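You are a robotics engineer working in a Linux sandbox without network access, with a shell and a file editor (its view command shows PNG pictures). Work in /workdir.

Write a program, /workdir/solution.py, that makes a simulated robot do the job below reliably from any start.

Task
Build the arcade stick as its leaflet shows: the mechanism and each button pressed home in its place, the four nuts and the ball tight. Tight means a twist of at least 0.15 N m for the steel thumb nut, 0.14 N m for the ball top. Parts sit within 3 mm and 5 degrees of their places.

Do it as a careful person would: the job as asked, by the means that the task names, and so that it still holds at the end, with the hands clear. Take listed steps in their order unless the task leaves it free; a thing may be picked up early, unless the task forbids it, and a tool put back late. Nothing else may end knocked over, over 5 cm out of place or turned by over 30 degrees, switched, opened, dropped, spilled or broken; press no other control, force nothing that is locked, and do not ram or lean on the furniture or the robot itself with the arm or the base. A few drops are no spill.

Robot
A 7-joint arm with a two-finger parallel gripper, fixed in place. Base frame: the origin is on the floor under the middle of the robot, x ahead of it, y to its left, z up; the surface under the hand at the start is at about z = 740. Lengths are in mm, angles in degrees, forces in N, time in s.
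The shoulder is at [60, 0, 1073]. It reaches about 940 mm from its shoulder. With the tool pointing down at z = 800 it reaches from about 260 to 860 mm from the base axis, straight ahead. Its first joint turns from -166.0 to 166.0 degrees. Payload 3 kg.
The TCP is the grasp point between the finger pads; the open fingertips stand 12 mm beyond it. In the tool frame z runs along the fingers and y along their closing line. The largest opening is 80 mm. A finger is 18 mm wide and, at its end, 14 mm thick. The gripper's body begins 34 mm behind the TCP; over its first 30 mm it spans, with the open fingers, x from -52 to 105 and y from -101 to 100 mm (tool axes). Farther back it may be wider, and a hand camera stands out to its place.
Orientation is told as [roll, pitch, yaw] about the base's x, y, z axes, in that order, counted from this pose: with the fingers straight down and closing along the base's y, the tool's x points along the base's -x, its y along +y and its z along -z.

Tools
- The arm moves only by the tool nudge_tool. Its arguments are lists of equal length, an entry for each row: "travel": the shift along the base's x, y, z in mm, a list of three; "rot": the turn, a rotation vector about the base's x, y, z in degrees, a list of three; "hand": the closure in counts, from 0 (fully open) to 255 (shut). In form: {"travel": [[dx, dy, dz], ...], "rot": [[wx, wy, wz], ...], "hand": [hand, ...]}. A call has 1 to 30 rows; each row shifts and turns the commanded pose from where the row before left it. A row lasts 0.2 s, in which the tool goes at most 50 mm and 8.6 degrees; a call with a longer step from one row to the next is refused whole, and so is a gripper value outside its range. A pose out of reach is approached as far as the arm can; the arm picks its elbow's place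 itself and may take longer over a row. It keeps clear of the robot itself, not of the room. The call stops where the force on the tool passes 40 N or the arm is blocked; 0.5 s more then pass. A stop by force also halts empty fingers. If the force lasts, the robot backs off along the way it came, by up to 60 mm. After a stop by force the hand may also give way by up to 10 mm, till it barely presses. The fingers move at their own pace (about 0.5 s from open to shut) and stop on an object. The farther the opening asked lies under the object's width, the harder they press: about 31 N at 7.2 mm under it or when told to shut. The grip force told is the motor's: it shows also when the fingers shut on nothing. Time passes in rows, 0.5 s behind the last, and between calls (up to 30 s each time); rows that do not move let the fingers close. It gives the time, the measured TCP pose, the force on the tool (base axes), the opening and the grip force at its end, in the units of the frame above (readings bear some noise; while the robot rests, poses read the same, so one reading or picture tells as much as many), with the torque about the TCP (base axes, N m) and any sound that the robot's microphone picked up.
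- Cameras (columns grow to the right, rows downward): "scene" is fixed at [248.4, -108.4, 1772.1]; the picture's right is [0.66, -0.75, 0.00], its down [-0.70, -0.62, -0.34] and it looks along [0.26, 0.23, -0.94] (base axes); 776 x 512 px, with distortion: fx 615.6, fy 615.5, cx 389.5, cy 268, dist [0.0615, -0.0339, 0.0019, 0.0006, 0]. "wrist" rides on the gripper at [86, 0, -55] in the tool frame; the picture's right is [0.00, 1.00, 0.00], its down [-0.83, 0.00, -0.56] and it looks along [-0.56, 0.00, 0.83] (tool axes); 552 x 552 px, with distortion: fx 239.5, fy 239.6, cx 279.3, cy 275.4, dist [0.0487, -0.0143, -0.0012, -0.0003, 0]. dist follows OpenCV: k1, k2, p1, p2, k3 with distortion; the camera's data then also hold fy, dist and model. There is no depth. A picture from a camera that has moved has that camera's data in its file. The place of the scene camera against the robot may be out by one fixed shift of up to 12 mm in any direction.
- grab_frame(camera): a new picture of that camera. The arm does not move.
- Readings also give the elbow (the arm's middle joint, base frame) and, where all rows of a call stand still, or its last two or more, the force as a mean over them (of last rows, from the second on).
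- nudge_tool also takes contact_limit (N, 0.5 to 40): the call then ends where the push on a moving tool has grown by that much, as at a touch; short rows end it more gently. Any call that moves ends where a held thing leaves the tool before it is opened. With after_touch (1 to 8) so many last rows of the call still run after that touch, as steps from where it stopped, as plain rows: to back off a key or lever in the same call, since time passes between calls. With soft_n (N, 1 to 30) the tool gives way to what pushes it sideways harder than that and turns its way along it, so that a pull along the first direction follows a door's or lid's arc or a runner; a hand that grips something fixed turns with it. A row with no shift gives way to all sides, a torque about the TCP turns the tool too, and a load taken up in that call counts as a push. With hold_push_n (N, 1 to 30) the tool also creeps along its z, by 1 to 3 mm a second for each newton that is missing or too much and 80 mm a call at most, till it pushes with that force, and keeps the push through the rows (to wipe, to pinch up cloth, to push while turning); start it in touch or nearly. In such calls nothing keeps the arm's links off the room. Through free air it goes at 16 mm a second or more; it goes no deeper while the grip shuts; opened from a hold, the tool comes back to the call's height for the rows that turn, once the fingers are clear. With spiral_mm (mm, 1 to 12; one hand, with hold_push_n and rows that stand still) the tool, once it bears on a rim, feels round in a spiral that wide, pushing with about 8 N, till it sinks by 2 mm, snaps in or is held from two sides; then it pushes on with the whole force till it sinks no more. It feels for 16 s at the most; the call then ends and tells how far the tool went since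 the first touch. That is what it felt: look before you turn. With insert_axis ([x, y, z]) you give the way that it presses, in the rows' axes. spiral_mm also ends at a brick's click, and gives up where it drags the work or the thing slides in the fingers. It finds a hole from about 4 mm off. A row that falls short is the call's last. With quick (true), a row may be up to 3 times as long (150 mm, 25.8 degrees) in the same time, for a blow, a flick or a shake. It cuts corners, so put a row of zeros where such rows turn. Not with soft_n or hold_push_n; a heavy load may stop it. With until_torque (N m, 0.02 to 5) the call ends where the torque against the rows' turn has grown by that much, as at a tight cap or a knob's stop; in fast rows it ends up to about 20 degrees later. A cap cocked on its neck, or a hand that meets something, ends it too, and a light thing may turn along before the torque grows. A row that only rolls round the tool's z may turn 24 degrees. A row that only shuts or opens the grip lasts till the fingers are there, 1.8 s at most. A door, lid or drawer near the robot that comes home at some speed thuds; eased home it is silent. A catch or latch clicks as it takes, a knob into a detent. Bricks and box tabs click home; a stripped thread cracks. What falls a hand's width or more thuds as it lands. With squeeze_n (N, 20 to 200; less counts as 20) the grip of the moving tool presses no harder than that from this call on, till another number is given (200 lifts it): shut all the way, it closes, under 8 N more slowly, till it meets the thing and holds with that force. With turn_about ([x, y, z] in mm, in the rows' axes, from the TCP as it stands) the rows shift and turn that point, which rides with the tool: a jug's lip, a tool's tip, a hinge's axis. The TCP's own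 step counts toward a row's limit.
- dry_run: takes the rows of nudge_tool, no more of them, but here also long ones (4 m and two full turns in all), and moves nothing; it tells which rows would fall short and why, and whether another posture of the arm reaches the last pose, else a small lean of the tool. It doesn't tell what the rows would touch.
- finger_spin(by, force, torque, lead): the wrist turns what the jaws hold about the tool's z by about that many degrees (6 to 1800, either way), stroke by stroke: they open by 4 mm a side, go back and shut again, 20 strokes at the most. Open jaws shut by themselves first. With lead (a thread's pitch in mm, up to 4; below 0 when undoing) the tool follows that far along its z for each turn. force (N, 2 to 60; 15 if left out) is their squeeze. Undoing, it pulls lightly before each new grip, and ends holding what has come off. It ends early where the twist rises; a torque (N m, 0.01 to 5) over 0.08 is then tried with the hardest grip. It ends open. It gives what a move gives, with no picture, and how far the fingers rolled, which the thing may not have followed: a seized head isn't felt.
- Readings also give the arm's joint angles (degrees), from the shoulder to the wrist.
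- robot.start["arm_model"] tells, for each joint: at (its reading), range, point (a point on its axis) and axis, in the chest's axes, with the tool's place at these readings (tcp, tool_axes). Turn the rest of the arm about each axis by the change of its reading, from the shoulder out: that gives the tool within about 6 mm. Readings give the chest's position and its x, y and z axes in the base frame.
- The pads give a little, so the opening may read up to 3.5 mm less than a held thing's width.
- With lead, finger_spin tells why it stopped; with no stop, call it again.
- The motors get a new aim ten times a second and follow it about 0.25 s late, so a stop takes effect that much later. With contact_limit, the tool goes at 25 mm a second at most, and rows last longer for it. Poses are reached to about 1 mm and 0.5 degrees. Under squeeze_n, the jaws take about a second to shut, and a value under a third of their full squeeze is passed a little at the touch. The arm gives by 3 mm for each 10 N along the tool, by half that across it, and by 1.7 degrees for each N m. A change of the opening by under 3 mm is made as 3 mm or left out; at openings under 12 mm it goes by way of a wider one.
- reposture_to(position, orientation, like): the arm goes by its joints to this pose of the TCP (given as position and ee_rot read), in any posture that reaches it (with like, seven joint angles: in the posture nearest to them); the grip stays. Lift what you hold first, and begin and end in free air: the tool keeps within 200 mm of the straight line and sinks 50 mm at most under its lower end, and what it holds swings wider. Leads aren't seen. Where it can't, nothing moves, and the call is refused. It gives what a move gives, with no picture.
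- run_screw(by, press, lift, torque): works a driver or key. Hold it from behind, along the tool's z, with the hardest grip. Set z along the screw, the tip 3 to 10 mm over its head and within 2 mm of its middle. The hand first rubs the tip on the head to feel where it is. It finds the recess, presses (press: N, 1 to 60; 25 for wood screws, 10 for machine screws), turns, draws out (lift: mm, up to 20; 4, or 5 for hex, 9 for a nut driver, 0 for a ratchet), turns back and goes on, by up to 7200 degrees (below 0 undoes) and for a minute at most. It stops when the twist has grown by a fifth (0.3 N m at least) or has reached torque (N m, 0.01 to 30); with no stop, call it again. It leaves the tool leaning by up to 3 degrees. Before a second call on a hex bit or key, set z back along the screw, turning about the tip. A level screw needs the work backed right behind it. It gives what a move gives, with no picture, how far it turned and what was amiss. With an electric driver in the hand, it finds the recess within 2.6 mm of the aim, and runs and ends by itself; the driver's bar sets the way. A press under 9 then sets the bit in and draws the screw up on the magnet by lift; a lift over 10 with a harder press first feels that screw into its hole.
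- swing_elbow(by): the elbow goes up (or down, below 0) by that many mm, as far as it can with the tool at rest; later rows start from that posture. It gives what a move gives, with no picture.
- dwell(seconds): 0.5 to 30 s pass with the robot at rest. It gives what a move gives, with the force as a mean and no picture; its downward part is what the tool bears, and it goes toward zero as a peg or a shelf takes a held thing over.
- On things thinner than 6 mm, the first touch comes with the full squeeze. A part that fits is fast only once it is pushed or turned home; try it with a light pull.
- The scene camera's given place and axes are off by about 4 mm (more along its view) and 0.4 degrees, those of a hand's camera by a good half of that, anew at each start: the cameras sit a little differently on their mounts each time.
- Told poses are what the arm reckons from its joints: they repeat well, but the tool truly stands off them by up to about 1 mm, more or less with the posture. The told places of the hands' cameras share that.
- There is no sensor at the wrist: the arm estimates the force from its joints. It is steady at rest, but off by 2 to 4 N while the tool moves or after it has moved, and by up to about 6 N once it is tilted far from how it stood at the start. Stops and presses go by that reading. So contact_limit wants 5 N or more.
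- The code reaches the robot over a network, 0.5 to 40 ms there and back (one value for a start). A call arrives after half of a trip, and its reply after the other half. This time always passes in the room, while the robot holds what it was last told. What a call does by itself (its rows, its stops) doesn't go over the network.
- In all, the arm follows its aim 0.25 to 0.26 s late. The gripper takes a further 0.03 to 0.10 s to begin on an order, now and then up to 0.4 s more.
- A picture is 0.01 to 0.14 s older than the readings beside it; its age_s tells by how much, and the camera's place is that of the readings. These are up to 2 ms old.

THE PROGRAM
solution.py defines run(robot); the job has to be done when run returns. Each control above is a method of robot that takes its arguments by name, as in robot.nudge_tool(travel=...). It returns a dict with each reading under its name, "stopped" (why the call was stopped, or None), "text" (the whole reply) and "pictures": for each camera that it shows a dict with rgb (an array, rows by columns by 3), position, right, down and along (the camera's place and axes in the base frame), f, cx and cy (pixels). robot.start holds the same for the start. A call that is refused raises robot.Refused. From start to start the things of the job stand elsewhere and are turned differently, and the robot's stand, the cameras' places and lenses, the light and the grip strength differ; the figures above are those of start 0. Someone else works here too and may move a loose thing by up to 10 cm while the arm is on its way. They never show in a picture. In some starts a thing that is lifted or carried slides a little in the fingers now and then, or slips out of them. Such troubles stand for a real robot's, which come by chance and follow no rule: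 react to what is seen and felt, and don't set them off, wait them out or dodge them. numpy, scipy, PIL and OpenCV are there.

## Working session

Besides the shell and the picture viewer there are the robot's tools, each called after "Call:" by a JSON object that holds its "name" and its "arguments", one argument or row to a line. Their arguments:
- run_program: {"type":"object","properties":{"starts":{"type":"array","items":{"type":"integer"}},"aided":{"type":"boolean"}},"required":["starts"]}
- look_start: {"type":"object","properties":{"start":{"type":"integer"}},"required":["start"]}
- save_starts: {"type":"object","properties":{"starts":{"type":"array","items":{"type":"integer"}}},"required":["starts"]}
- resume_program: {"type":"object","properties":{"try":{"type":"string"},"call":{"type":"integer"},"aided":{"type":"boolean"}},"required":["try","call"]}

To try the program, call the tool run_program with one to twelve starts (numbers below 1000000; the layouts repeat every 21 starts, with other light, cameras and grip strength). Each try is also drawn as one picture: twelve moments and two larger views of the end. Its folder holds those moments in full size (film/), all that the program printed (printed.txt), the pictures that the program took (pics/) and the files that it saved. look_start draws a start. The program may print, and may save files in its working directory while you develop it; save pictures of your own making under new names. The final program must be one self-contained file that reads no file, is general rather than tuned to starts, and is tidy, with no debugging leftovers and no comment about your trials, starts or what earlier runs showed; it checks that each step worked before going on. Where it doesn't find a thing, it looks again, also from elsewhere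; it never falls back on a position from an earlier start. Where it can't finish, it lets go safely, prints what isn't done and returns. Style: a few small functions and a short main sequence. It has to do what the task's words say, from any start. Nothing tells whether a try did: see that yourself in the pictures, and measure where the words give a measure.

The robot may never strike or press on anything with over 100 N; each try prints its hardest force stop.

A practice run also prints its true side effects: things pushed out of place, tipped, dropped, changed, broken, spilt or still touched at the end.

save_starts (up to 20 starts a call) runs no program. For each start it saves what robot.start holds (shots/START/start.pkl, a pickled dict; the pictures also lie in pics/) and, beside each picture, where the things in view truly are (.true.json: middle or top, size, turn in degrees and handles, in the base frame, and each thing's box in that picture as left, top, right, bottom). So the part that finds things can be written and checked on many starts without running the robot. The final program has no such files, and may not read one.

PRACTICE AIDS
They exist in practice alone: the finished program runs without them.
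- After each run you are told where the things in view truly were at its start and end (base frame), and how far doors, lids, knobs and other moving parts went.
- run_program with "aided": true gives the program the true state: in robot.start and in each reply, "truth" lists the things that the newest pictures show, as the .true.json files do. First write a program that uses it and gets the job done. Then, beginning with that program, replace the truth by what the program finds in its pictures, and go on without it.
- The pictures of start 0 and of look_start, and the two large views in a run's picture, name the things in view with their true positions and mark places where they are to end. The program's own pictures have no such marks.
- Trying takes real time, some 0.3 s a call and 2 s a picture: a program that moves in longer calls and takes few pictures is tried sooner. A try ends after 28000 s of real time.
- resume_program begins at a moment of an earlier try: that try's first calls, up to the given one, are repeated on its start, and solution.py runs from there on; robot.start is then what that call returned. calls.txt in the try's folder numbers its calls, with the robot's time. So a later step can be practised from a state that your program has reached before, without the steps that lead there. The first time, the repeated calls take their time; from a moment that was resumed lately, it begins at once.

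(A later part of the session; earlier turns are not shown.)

```bash
cd /workdir && wc -l dev/src/*.py && cat dev/build.sh dev/t.py dev/rec.py dev/ed.py
```

```text
  244 dev/src/10_arm.py
   64 dev/src/20_room.py
  113 dev/src/30_shapes.py
  116 dev/src/35_parts.py
  144 dev/src/40_sight.py
  194 dev/src/50_bench.py
  170 dev/src/60_finding.py
  285 dev/src/70_handling.py
  211 dev/src/80_job.py
   17 dev/src/99_dev.py
 1558 total
#!/bin/bash
# usage: build.sh [test file]  (a test file overrides run)
cd /workdir; cat dev/src/*.py > solution.py; for f in "$@"; do cat $f >> solution.py; done; python3 -m py_compile solution.py
def run(robot):
    import time, traceback
    robot = Recorder(robot); bench = robot.bench = Bench(robot); t0 = time.time(); k = -1
    try:
        robot.tag = 'kit'; glimpse_kit(bench); measure_kit(bench)
        log('kit', bench.arm.origin, round(bench.arm.angle, 2), np.round(bench.mount, 2).tolist())
        robot.tag = 'survey'; take_stock(bench)
        for k, step in enumerate(STEPS[:LAST]):
            log('step', k, step.part.name, 'call', robot.n, 't', bench.arm.reply['t'], 'wall', time.strftime('%H:%M:%S'), 'cpu', round(time.process_time())); robot.tag = f'{k}'
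            build_in(bench, step)
        log('DONE', robot.n, bench.arm.reply['t'], bench.arm.clip)
    except Exception as e:
        log('FAILED', traceback.format_exc(), bench.arm.pose, extra(bench.arm)); print('FAILED', k, e)
    with suppress(Failed, robot.Refused): free_hand(bench)
LAST = 18


import pickle
class Recorder:
    """dev only: keeps every wrist picture with the state in which it was taken"""
    def __init__(self, robot):
        self._robot, self.start, self.Refused, self.tag, self.n, self.bench, self.truth = robot, robot.start, robot.Refused, '', 0, None, None
    def __getattr__(self, name):
        call = getattr(self._robot, name)
        def run(**k):
            r = call(**k); self.n += 1
            if r.get('truth'): self.truth = r['truth']
            if self.bench and 'position' in r:
                a = self.bench.arm; opts = {n: v for n, v in k.items() if n not in ('travel', 'rot', 'hand', 'like', 'position', 'orientation')}
                with open('calls.log', 'a') as f: print(self.n, r['t'], name[:5], len(k.get('travel', [])), opts or '', (np.array(r['position']) - a.origin) @ a.frame, r['ee_rot'], 'w', r['width'], 'F', np.array(r['contact_force']) @ a.frame, 'M', r['moment'], (r['stopped'] or '')[:90], file=f)
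            if 'heard:' in r.get('text', ''): log('   ~', name, re.findall(r'heard:.*', r['text']))
            if name == 'grab_frame' and k['camera'] == 'wrist' and self.bench:
                a = self.bench.arm; pic = dict(r['pictures']['wrist'])
                pic['rgb'] = cv2.imencode('.png', pic['rgb'])[1]
                pic.update(tag=self.tag, call=self.n, pose=a.pose, width=a.width, origin=a.origin, angle=a.angle, truth=r.get('truth'), mount=self.bench.mount)
                B = self.bench; pic['held'] = B.held and (B.held.part.name, B.held.place.point, B.held.place.axes); pic['loose'] = [(t.part.name, t.place.point, t.place.axes) for t in B.loose]
                with open('shots.pkl', 'ab') as f: pickle.dump(pic, f)
            return r
        return run
def sub(f, a, b):
    f='/workdir/dev/src/'+f; s=open(f).read(); assert s.count(a)==1, (f,a,s.count(a)); open(f,'w').write(s.replace(a,b))
def between(f, a, b, new):
    f='/workdir/dev/src/'+f; s=open(f).read(); i=s.index(a); j=s.index(b,i+1) if b else len(s); open(f,'w').write(s[:i]+new+s[j:])
```

```bash
cd /workdir && cat dev/src/10_arm.py dev/src/20_room.py dev/src/30_shapes.py dev/src/35_parts.py
```

```text
import re
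from collections import Counter, namedtuple
from contextlib import suppress
from dataclasses import dataclass
from itertools import islice, product

import cv2
import numpy as np
from scipy.spatial.transform import Rotation

UP = np.array([0.0, 0.0, 1.0])


class Failed(Exception):
    """A step could not be done."""


class OutOfReach(Failed):
    """The arm fell short of a pose."""


def turn(vector):
    return Rotation.from_rotvec(vector, degrees=True).as_matrix()


def heading(angle):
    return np.array([np.cos(np.radians(angle)), np.sin(np.radians(angle)), 0.0])


def bearing(vector):
    return np.degrees(np.arctan2(vector[1], vector[0]))


def wrap(angle):
    return (angle + 180.0) % 360.0 - 180.0


def pose_at(point, yaw, pitch=0.0, roll=0.0):
    """A tool pose [x, y, z, roll, pitch, yaw]. The camera trails the heading yaw; pitch > 0 raises it."""
    return np.array([*point, roll, pitch, yaw], float)


def tool_axes(pose):
    return Rotation.from_euler("yxz", pose[[4, 3, 5]], degrees=True).as_matrix() * [-1.0, 1.0, -1.0]


def raised(pose, height):
    return pose + [0, 0, height, 0, 0, 0]


class Place:
    """A frame: its origin and its axes, as columns. A part's origin is the middle of its foot."""

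    def __init__(self, point, axes=np.eye(3)):
        self.point, self.axes = np.array(point, float), axes

    def __matmul__(self, other):
        return Place(self.at(other.point), self.axes @ other.axes)

    def at(self, points):
        return self.point + np.asarray(points) @ self.axes.T

    def inverse(self):
        return Place(-self.point @ self.axes, self.axes.T)

    def moved(self, change, pivot):
        spin = turn(change[3:6])
        return Place(pivot + change[:3] + spin @ (self.point - pivot), spin @ self.axes)

    def tilted_to(self, tilt, pivot):
        """The frame turned about a level line through the pivot till it has this tilt."""
        hinge = heading(bearing(self.axes[:, 2]) + 90)
        return self.moved(np.r_[0, 0, 0, (tilt - self.tilt) * hinge], pivot)

    @property
    def tilt(self):
        return np.degrees(np.arccos(np.clip(self.axes[2, 2], -1, 1)))

    @property
    def yaw(self):
        return bearing(self.axes[:, 0])


def tool_place(pose):
    return Place(pose[:3], tool_axes(pose))


def tool_pose(place):
    pitch, roll, yaw = Rotation.from_matrix(place.axes * [-1.0, 1.0, -1.0]).as_euler("yxz", degrees=True)
    return pose_at(place.point, yaw, pitch, roll)


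class Kinematics:
    """Tells whether the arm reaches a pose (base frame) with room left in its joints."""

    def __init__(self, start):
        model, chest = start["arm_model"], np.array(start["chest position"])
        self.zero = np.array(model["at"])
        self.low, self.high = np.array(model["range"]).T
        self.low[3] = 33.0      # with the elbow any straighter, the arm is as good as stretched
        self.points, self.axes = np.array(model["point"]) + chest, np.array(model["axis"])
        self.tcp, self.tool = np.array(model["tcp"]) + chest, np.array(model["tool_axes"]).T

    def forward(self, joints):
        spin, shift, points, axes = np.eye(3), np.zeros(3), [], []
        steps = turn(self.axes * (joints - self.zero)[:, None])
        for point, axis, step in zip(self.points, self.axes, steps):
            points.append(spin @ point + shift)
            axes.append(spin @ axis)
            spin, shift = spin @ step, shift + spin @ (point - step @ point)
        return spin @ self.tcp + shift, spin @ self.tool, np.array(points), np.array(axes)

    def solve(self, pose):
        """Joint angles, their least distance from a limit, and the wrist's place."""
        side = bearing(pose[:2] - self.points[0, :2])
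        joints = np.array([side, 25.0, 0.0, 115.0, 0.0, 40.0, side - pose[5]])
        for share in (0, 0, 0, 0.2, 0.4, 0.6, 0.8, 1, 1, 1, 1, 1, 1, 1):
            tcp, tool, points, axes = self.forward(joints)
            wanted = tool_axes(pose * [1, 1, 1, share, share, 1])
            error = np.r_[pose[:3] - tcp, 300 * Rotation.from_matrix(wanted @ tool.T).as_rotvec()]
            jacobian = np.vstack([np.cross(axes, tcp - points).T, 300 * axes.T])
            step = np.degrees(jacobian.T @ np.linalg.solve(jacobian @ jacobian.T + 200 * np.eye(6), error))
            joints = joints + step * min(1.0, 30 / (np.abs(step).max() + 1e-9))
            joints[3] = max(joints[3], self.low[3] + (20 if share < 1 else 0))
        room = min((joints - self.low).min(), (self.high - joints).min())
        return joints, (room if np.linalg.norm(error) < 2 else -90.0), points[5]


class Arm:
    """The robot's controls, with all poses in a frame that lies on the table."""

    def __init__(self, robot):
        self.robot, self.kinematics = robot, Kinematics(robot.start)
        self.origin, self.angle = np.array([0.0, 0.0, 740.0]), 0.0
        self.hand, self.clip = 0, None      # the closure asked for, and the last sound of a clip: snap or pop
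        self.note(robot.start)

    def note(self, reply):
        self.reply = reply
        self.clip = [self.clip, *re.findall(r"snap|pop", "".join(re.findall(r"heard:.*", reply.get("text", ""))))][-1]
        self.pitch, self.roll, yaw = Rotation.from_euler("xyz", reply["ee_rot"], degrees=True).as_euler("yxz", True)
        rough = bearing(reply["position"]) - reply["joint angles"][6]
        self.base_yaw = rough + wrap(yaw - rough)
        return reply

    @property
    def frame(self):
        return turn(self.angle * UP)

    @property
    def table(self):
        return Place(self.origin, self.frame)

    @property
    def pose(self):
        point = (np.array(self.reply["position"]) - self.origin) @ self.frame
        return np.r_[point, self.roll, self.pitch, self.base_yaw - self.angle]

    @property
    def width(self):
        return self.reply["width"]

    def is_at(self, pose):
        return np.linalg.norm((self.pose - pose)[:3]) < 2.5 and np.abs(self.pose - pose)[3:].max() < 2

    def in_base(self, pose):
        return np.r_[self.origin + self.frame @ pose[:3], pose[3:5], pose[5] + self.angle]

    def easy_yaw(self, point):
        """The yaw that leaves the last joint in the middle of its range."""
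        return bearing(self.origin + self.frame @ point[:3]) - self.angle + 45.0

    def unwound(self, pose):
        middle = self.easy_yaw(pose)
        return np.r_[pose[:5], middle + wrap(pose[5] - middle)]

    def reach(self, pose):
        _, room, wrist = self.kinematics.solve(self.in_base(pose))
        return room, (wrist - self.origin) @ self.frame

    def rows(self, travel, rot, **options):
        """Runs rows; True where none of them was stopped."""
        travel, rot = np.array(travel) @ self.frame.T, np.array(rot) @ self.frame.T
        for i in range(0, len(travel), 30):
            part = slice(i, i + 30)
            self.note(self.robot.nudge_tool(travel=travel[part].tolist(), rot=rot[part].tolist(),
                                            hand=[self.hand] * len(travel[part]), **options))
            if self.reply["stopped"]:
                return False
        return True

    def move(self, *poses, step=45.0, **options):
        """Straight lines through the poses, easing into and out of each."""
        path = [self.pose]
        for goal in poses:
            start, change = path[-1], goal - path[-1]
            length = max(np.linalg.norm(change[:3]) / step, np.linalg.norm(change[3:]) / 8.0)
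            if np.abs(change).max() < 1 and goal is not poses[-1]:
                continue
            count = int(np.ceil(length)) + (2 if length > 1.5 and step > 10 else 0)
            weights = np.ones(max(count, 1))
            if count > np.ceil(length):
                weights[[0, -1]] = 0.35
            path += [start + change * share for share in np.cumsum(weights) / weights.sum()]
        axes = [tool_axes(pose) for pose in path]
        rot = [Rotation.from_matrix(b @ a.T).as_rotvec(degrees=True) for a, b in zip(axes, axes[1:])]
        return self.rows(np.diff(np.array(path)[:, :3], axis=0), rot, **options)

    def shift(self, vector, step=20.0, **options):
        count = max(1, int(np.ceil(np.linalg.norm(vector) / step)))
        return self.rows([np.array(vector) / count] * count, np.zeros((count, 3)), **options)

    def settle(self, pose, within=0.4):
        """Takes up the last fraction of a millimetre."""
        for _ in range(4):
            error = pose - self.pose
            if np.linalg.norm(error[:2]) < within and abs(error[2]) < 2 * within and np.abs(error[3:]).max() < 0.4:
                return
            self.move(self.pose + (0.8 if np.abs(error).max() < 1.5 else 1.0) * error)

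    def drift(self):
        """How far the joints are from the usual posture, and how far the hand would stray on the way back to it."""
        pose, joints = self.in_base(self.pose), np.array(self.reply["joint angles"])
        usual = self.kinematics.solve(pose)[0]
        tcp, tool, _, _ = self.kinematics.forward((usual + joints) / 2)
        stray = np.linalg.norm(tcp - pose[:3]) + 110 * Rotation.from_matrix(tool @ tool_axes(pose).T).magnitude()
        return np.abs(usual - joints).max(), stray

    def swivel(self, pose):
        """Turns the upright tool on the spot, and goes back to the usual posture as it does."""
        pose = self.in_base(pose)
        joints, room, _ = self.kinematics.solve(pose)
        if room > 0:
            with suppress(self.robot.Refused):
                self.note(self.robot.reposture_to(position=pose[:3].tolist(), orientation=[0.0, 0.0, wrap(pose[5])],
                                                  like=joints.tolist()))

    def open(self, width, **options):
        self.hand = int(round(255 * (1 - min(width, 80.0) / 80.0)))
        self.shift([0, 0, 0], **options)

    def shut(self, squeeze=200):
        self.open(0.0, squeeze_n=squeeze)
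        return self.width


# Heights above the table and places in the kit's frame: origin under the middle of the case,
# x along the case to the right, y towards the leaflet.
MAT, FLOOR, RIM, TOP = 10.7, 19.5, 63.0, 67.0
FRONT = -230.0      # the table's edge
STUDS = [(-116, -71), (116, -71), (116, 71), (-116, 71)]
STICK = (-70, -4)
BUTTON_HOLES = [("green", 6, -30), ("red", 44, -22), ("yellow", 82, -26), ("red", 6, 10), ("yellow", 44, 18),
                ("blue", 82, 14), ("white", 0, 58), ("white", 38, 58)]


def box_points(low, high, gap=9.0):
    grids = [np.linspace(a, b, max(2, int(np.ceil((b - a) / gap)) + 1)) for a, b in zip(low, high)]
    points = np.stack(np.meshgrid(*grids), -1).reshape(-1, 3)
    return points[((points == low) | (points == high)).any(1)]


HAND = np.vstack([
    box_points((-20, -102, -60), (20, 102, -34), 13), box_points((-22, -102, -100), (22, 102, -70), 22),
    box_points((-52, -46, -90), (-31, 46, -55), 16), box_points((-48, -48, -200), (48, 48, -105), 24),
    box_points((-13, -13, -26), (13, 13, 0), 13) @ turn([0, 34, 0]) + [87, 0, -56]])


def finger_points(width):
    one = np.vstack([box_points((-9, 0, -8), (9, 14, 12), 7), box_points((-10, 8, -22), (10, 22, -8), 10),
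                     box_points((-10, 10, -34), (10, 27, -22), 10)]) + [0, width / 2, 0]
    return np.vstack([one, one * [1, -1, 1]])


def block(x, y, half_x, half_y, top, angle=0.0, radius=0.0):
    """An obstacle that stands on the table: a rectangle grown by a radius."""
    return np.array([x, y, half_x, half_y, top, angle, radius], float)


def post(x, y, radius, top):
    return block(x, y, 0, 0, top, radius=radius)


GROUND = [block(0, 0, 3000, 3000, 0), block(-2.5, -35, 433, 165, MAT), block(293, 27, 118, 54, 21),
          block(0, 0, 130, 85, FLOOR)]
STRAYS = block(0, 0, 3000, 3000, 55)     # as high as a loose part that someone may have moved anywhere
FIXTURES = [*[block(0, y, 130, 5, RIM) for y in (-80.5, 80.5)], *[block(x, 0, 5, 85, RIM) for x in (-125.5, 125.5)],
            *[block(x, y, 13, 13, RIM) for x, y in STUDS], *[post(x, y, 3, 74) for x, y in STUDS],
            post(-70, -40, 3, 30), post(-70, 32, 3, 30), post(14, 0, 6, 33), post(82, 0, 6, 33),
            post(200, -115, 4, 26), post(270, -115, 9, 23), post(270, -115, 5, 32), post(345, -115, 3, 19),
            block(-203, 32, 12, 80, 35), block(-393, 32, 12, 80, 35), block(-335, -140, 30, 20, 23)]


def beside(points, blocks):
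    """For each block and point: how far the point is outside the block's ground plan."""
    x, y, half_x, half_y, _, angle, radius = np.array(blocks).T[:, :, None]
    dx, dy, c, s = points[:, 0] - x, points[:, 1] - y, np.cos(np.radians(angle)), np.sin(np.radians(angle))
    u, v = np.abs(c * dx + s * dy) - half_x, np.abs(c * dy - s * dx) - half_y
    return np.hypot(np.maximum(u, 0), np.maximum(v, 0)) + np.minimum(np.maximum(u, v), 0) - radius


def gaps(points, blocks):
    """Each point's distance from the nearest obstacle, the leaflet included."""
    aside, above = beside(points, blocks), points[:, 2] - np.array(blocks)[:, 4:5]
    distance = np.hypot(np.maximum(aside, 0), np.maximum(above, 0)) + np.minimum(np.maximum(aside, above), 0)
    leaflet = np.maximum.reduce([np.abs(points[:, 0]) - 255, points[:, 2] - 310,
                                 0.91 * (154 - points[:, 1]) + 0.41 * points[:, 2]])
    return np.minimum(distance.min(0), leaflet)


# Ranges of hue, saturation and brightness, measured against the picture's white.
COLOURS = {
    "red": (-16, 16, 0.62, 2, 0.10, 9), "yellow": (40, 66, 0.58, 2, 0.30, 9), "green": (100, 170, 0.42, 2, 0.10, 9),
    "blue": (215, 250, 0.66, 2, 0.12, 9), "white": (-400, 400, -1, 0.24, 0.55, 9), "black": (-400, 400, -1, 0.52, -1, 0.44),
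    "steel": (-400, 400, -1, 0.30, 0.33, 9), "dark": (-400, 400, -1, 0.40, -1, 0.62), "mat": (188, 216, 0.28, 0.72, 0.25, 9),
    "pink": (-35, 2, 0.22, 0.62, 0.40, 9), "wood": (24, 50, 0.28, 0.85, 0.25, 9)}
SHADES = list(COLOURS)


def unit(vectors):
    return vectors / (np.linalg.norm(vectors, axis=-1, keepdims=True) + 1e-12)


def table(*columns):
    return np.hstack([np.broadcast_to(column, (len(columns[0]), np.shape(column)[-1])) for column in columns])


def stations(start, end, gap):
    count = max(1, int(round(np.linalg.norm(np.subtract(end, start)) / gap)))
    return start + (np.arange(count)[:, None] + 0.5) / count * np.subtract(end, start)


class Shape:
    """A part's looks in its own frame. Rows of faces: point, normal, area, colour. Rows of edges: point,
    direction, the normals on both sides, and 1 where the edge shows even within the outline."""

    def __init__(self, faces=(), edges=(), solids=()):
        self.faces = np.vstack([np.zeros((0, 8)), *faces])
        self.edges = np.vstack([np.zeros((0, 13)), *edges])
        self.solids = list(solids)

    def __add__(self, other):
        return Shape([self.faces, other.faces], [self.edges, other.edges], self.solids + other.solids)

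    def above(self, height):
        return Shape([self.faces[self.faces[:, 2] >= height]], [self.edges[self.edges[:, 2] >= height]], self.solids)

    def in_sight(self, points, eye):
        way = points[:, None] + np.arange(0, 60, 1.9)[:, None] * unit(eye - points)[:, None]
        return ~np.any([solid(way).any(1) for solid in self.solids] + [np.zeros(len(points))], axis=0)

    def faces_from(self, eye, count):
        facing = (unit(eye - self.faces[:, :3]) * self.faces[:, 3:6]).sum(1)
        share = np.cumsum(np.maximum(facing - 0.15, 0) * self.faces[:, 6])
        faces = self.faces[np.searchsorted(share, stations([0], share[-1:], share[-1] / count + 1e-9)[:, 0])]
        return faces[self.in_sight(faces[:, :3] + 0.5 * faces[:, 3:6], eye)]

    def edges_from(self, eye, count):
        sight = eye - self.edges[:, :3]
        one, other = (sight * self.edges[:, 6:9]).sum(1) > 0, (sight * self.edges[:, 9:12]).sum(1) > 0
        edges = self.edges[(one != other) | (one & (self.edges[:, 12] > 0))]
        edges = edges[np.linspace(0, len(edges) - 1, min(count, len(edges))).astype(int)]
        return edges[self.in_sight(edges[:, :3] + 0.7 * unit(edges[:, 6:9] + edges[:, 9:12]), eye)]


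def lathe(*profile):
    """A round solid. The profile runs from the foot outwards and up: (radius, height, colour from there on)."""
    corners, faces, edges = np.array([corner[:2] for corner in profile], float), [], []
    steps = unit(np.diff(corners, axis=0))
    normals = steps[:, ::-1] * [1, -1]

    def swept(pair, count, offset=0.0):
        angles = np.radians((np.arange(count) + offset) * 360 / count)
        return np.c_[pair[0] * np.cos(angles), pair[0] * np.sin(angles), np.full(count, pair[1])]

    for i, (radius, _, colour) in enumerate(profile[:-1]):
        before, count = profile[i - 1][2] if i else None, int(radius * 3) + 12
        if radius and (colour or before):
            edges.append(table(swept(corners[i], count), np.cross(UP, swept((1, 0), count)),
                               swept(normals[i - 1], count), swept(normals[i], count), [colour != before]))
        for spot in stations(corners[i], corners[i + 1], 2.0) if colour else []:
            faces.append(table(swept(spot, 47), swept(normals[i], 47), [spot[0] * 0.27, SHADES.index(colour)]))
            edges.append(table(swept(spot, 47), swept(steps[i], 47), swept(normals[i], 47, -0.5),
                               swept(normals[i], 47, 0.5), [0]))
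    section = cv2.fillPoly(np.zeros((512, 128), np.uint8), [np.int32(corners * 4 + [0, 4])], 1)
    return Shape(faces, edges, [lambda p: section[np.clip(p[..., 2] * 4 + 4, 0, 511).astype(int),
                                                  np.minimum(np.hypot(p[..., 0], p[..., 1]) * 4, 127).astype(int)]])


def slab(half_x, half_y, bottom, top, colour=None, x=0.0, y=0.0, gap=2.5):
    """A box whose outline shows, and its faces where they have a colour."""
    middle, half = np.array([x, y, (top + bottom) / 2]), np.array([half_x, half_y, (top - bottom) / 2])
    faces, edges = [], []
    for a, b, c in (np.roll(np.eye(3), i, 0) for i in range(3)):
        for u, v in ((b, c), (-b, c), (b, -c), (-b, -c)):
            corner = middle + half * (u + v)
            edges.append(table(stations(corner - 0.92 * half * a, corner + 0.92 * half * a, gap), a, u, v, [0]))
        grid = (stations(-half * b, half * b, gap)[:, None] + stations(-half * c, half * c, gap)).reshape(-1, 3)
        for side in (a, -a) if colour else ():
            faces.append(table(middle + grid + half * side, side, [gap ** 2, SHADES.index(colour)]))
    return Shape(faces, edges, [lambda p: (np.abs(p - middle) < half).all(-1)])


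def drawn(corners, height, colour=None, gap=2.5, closed=True):
    """A line that shows on a level face, with the colour that it encloses."""
    corners = np.c_[corners, np.full(len(corners), height)]
    sides = list(zip(corners, np.roll(corners, -1, 0)))[:None if closed else -1]
    middle = corners.mean(0)
    faces = [table(middle + 0.5 * (corners - middle), UP, [30.0, SHADES.index(colour)])] if colour else []
    return Shape(faces, [table(stations(a, b, gap), unit(b - a), UP, UP, [1]) for a, b in sides])


def ring(x, y, radius, height):
    corners = [heading(angle)[:2] for angle in np.linspace(0, 360, int(radius * 2) + 10, endpoint=False)]
    return drawn([x, y] + 1.01 * radius * np.array(corners), height, gap=9.0)


def patch(x, y, half_x, half_y, height, colour, gap):
    """A level face of one colour."""
    grid = stations([-half_x, 0, 0], [half_x, 0, 0], gap)[:, None] + stations([0, -half_y, 0], [0, half_y, 0], gap)
    return Shape([table(grid.reshape(-1, 3) + [x, y, height], UP, [10.0, SHADES.index(colour)])])


def button_shape(colour, body, flange):
    switch = lathe((0, 6, "black"), (3.5, 6, None), (0, 8.5, None)).faces
    switch[:, 6] *= 8       # it alone tells the underside from the top, so it counts for more than its size
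    return Shape([switch]) + lathe(
        (0, 8.5, None), (body - 1.3, 8.5, colour), (body, 10.5, colour), (body, 25.5, colour), (flange, 25.5, colour),
        (flange, 28.9, colour), (flange - 1.1, 30, colour), (body - 2.1, 30, colour), (body - 2.1, 34, colour), (0, 34, None))


def ball_shape():
    arc = [(17.5 * np.sin(a), 15.5 - 17.5 * np.cos(a), "red") for a in np.radians(np.linspace(27.7, 180, 18))]
    return lathe((0, 0, "red"), *arc)


def panel_shape():
    shape = slab(136, 93, 0, 4, "dark", gap=7.0) + ring(-70, -4, 11, 4)
    for x, y in STUDS:
        shape += ring(x, y, 3.75, 4)
    for colour, x, y in BUTTON_HOLES:
        shape += ring(x, y, 12.3 if colour == "white" else 15.3, 4)
    for angle in range(0, 360, 45):
        arrow = np.array([(29.2, -5.4, 0), (41.1, 0, 0), (29.2, 5.4, 0)]) @ turn(angle * UP).T
        shape += drawn(arrow[:, :2] + [-70, -4], 4, "white", gap=4.0)
    return shape


def case_shape():
    shape = patch(0, 0, 60, 30, FLOOR, "dark", 15)
    for side in (1, -1):
        shape += patch(0, side * 80.5, 125, 1, RIM, "wood", 5) + patch(side * 125.5, 0, 1, 80, RIM, "wood", 5)
        for x, y in ((126, 85.2), (98, 75.7)):
            shape += drawn([(-x, side * y), (x, side * y)], RIM, gap=5.0, closed=False)
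        for x, y in ((130.2, 81), (120.7, 53)):
            shape += drawn([(side * x, -y), (side * x, y)], RIM, gap=5.0, closed=False)
    return shape


KIT = (patch(0, -150, 420, 40, MAT, "mat", 25) + patch(290, 105, 130, 20, MAT, "mat", 25)
       + patch(293, 27, 112, 49, 21, "pink", 15) + patch(-298, 32, 125, 85, 39, "dark", 30)
       + patch(0, -80, 125, 1, RIM, "wood", 12) + patch(0, 80, 125, 1, RIM, "wood", 12))
CASE = case_shape()
STUD = lathe((0, 0, None), (3, 0, "steel"), (3, 6.5, "steel"), (0, 6.5, None))


def attitudes(tilt, step, spin=0.0, sweep=360):
    """The axes of a part at this tilt, all the way round."""
    return [turn(angle * UP) @ turn([0, tilt, 0]) @ turn(spin * UP) for angle in range(0, sweep, step)]


@dataclass(eq=False)
class Part:
    name: str
    colour: str
    shape: Shape
    grip: tuple             # where the TCP takes it from above
    width: float            # what the fingers hold there
    lying: float = 90.0     # its tilt when it lies on its side
    waist: float = None     # the height on its axis at which it is taken when it doesn't stand
    perch: float = None     # the height of the stand on which it comes
    yaws: tuple = None      # the tool's yaws that suit it; any, for a round part
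    rests: list = None      # the attitudes in which it can lie
    reversible: bool = False
    spare: float = 12.0     # how much wider the fingers open
    squeeze: float = 200.0
    sure: float = 0.66      # the match from which a close look counts as having found it

    def __post_init__(self):
        self.body = np.vstack([self.shape.edges[::len(self.shape.edges) // 150 + 1, :3], [0, 0, 0]])
        self.height, self.radius = self.body[:, 2].max(), np.hypot(*self.body[:, :2].T).max()
        faces = self.shape.faces[self.shape.faces[:, 7] == SHADES.index(self.colour)]
        self.middle = np.average(faces[:, :3], axis=0, weights=faces[:, 6]) * UP
        if self.rests is None:
            self.rests = [np.eye(3)] + (attitudes(90, 15, sweep=180) if self.reversible else
                                        [turn([180, 0, 0])] + attitudes(self.lying, 20))

    def resting(self, axes, point, height):
        foot = point - axes @ self.middle
        return Place([*foot[:2], height - (self.body @ axes[2]).min()], axes)

    def blocks(self, place):
        """The obstacles that it makes: its upper part, and all of it up to there."""
        points = place.at(self.body)
        top, result = points[:, 2].max(), []
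        split = top - (0.35 if self.yaws and place.tilt > 60 else 0.5) * np.ptp(points[:, 2])
        for layer, height in ((points[points[:, 2] >= split], top), (points, split)):
            (x, y), sides, angle = cv2.minAreaRect(np.float32(layer[:, :2]))
            radius = min(sides) / 2 * (0.1 if self.yaws else max(0.3, abs(place.axes[2, 2])))
            result.append(block(x, y, sides[0] / 2 - radius, sides[1] / 2 - radius, height, angle, radius))
        return result


MECHANISM = Part(
    "joystick mechanism", "black",
    slab(45, 25.7, 0, 2.4) + slab(24.5, 24.3, 2.4, 30, "black") + ring(36, 0, 2.8, 2.4) + ring(-36, 0, 2.8, 2.4)
    + lathe((0, 30, None), (14.5, 30, "steel"), (14.5, 35, "steel"), (4.5, 35, "steel"), (4.5, 77, None),
            (3, 77, "steel"), (3, 84, None), (0, 84, None)),
    (0, 0, 62), 9, lying=95, waist=57, yaws=(0, 90, 180, 270), spare=20,
    rests=attitudes(0, 10, sweep=180) + attitudes(95, 10, spin=90) + attitudes(116, 15))
BOARD = Part(
    "encoder board", "green",
    slab(42, 23, 0, 1.6, "green") + slab(7.3, 8, 1.6, 13, "steel") + ring(34, 0, 2.6, 1.6) + ring(-34, 0, 2.6, 1.6)
    + slab(31, 2.3, 1.6, 7.5, "steel", y=19) + slab(31, 2.3, 1.6, 7.5, "steel", y=-19),
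    (0, 0, 16.5), 16, perch=23, yaws=(90, 270), rests=attitudes(0, 6, sweep=180))
PANEL = Part("control panel", "dark", panel_shape(), (6, -67.7, 6), 50.6, perch=35, yaws=(180,), spare=11, rests=attitudes(0, 3))
NUT = Part("thumb nut", "steel", lathe((3, 0, None), (10, 0, None), (10, 11, "steel"), (3, 11, None), (3, 0, None)),
           (0, 0, 15), 20, waist=5.5, reversible=True, squeeze=20, sure=0.84)
BUTTONS = {colour: Part(colour + " button", colour, button_shape(colour, body, flange), (0, 0, 34), 2 * flange,
                        lying=84, waist=25, perch=13)
           for colours, body, flange in ((("red", "yellow", "green", "blue"), 14.5, 16.4), (["white"], 11.5, 13.8))
           for colour in colours}
SLEEVE = Part("shaft sleeve", "black", lathe((0, 0, "black"), (6.5, 0, "black"), (6.5, 40, "black"), (0, 40, None)),
              (0, 0, 38), 13, waist=30, reversible=True, sure=0.78)
WASHER = Part("dust washer", "white", lathe((7, 0, "white"), (19, 0, None), (19, 2, "white"), (7, 2, None), (7, 0, None)),
              (0, 0, 9), 38, perch=23, rests=[np.eye(3)], reversible=True)
BALL = Part("ball top", "red", ball_shape(), (0, 0, 18.5), 35, waist=15.5, rests=[np.eye(3)])
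```

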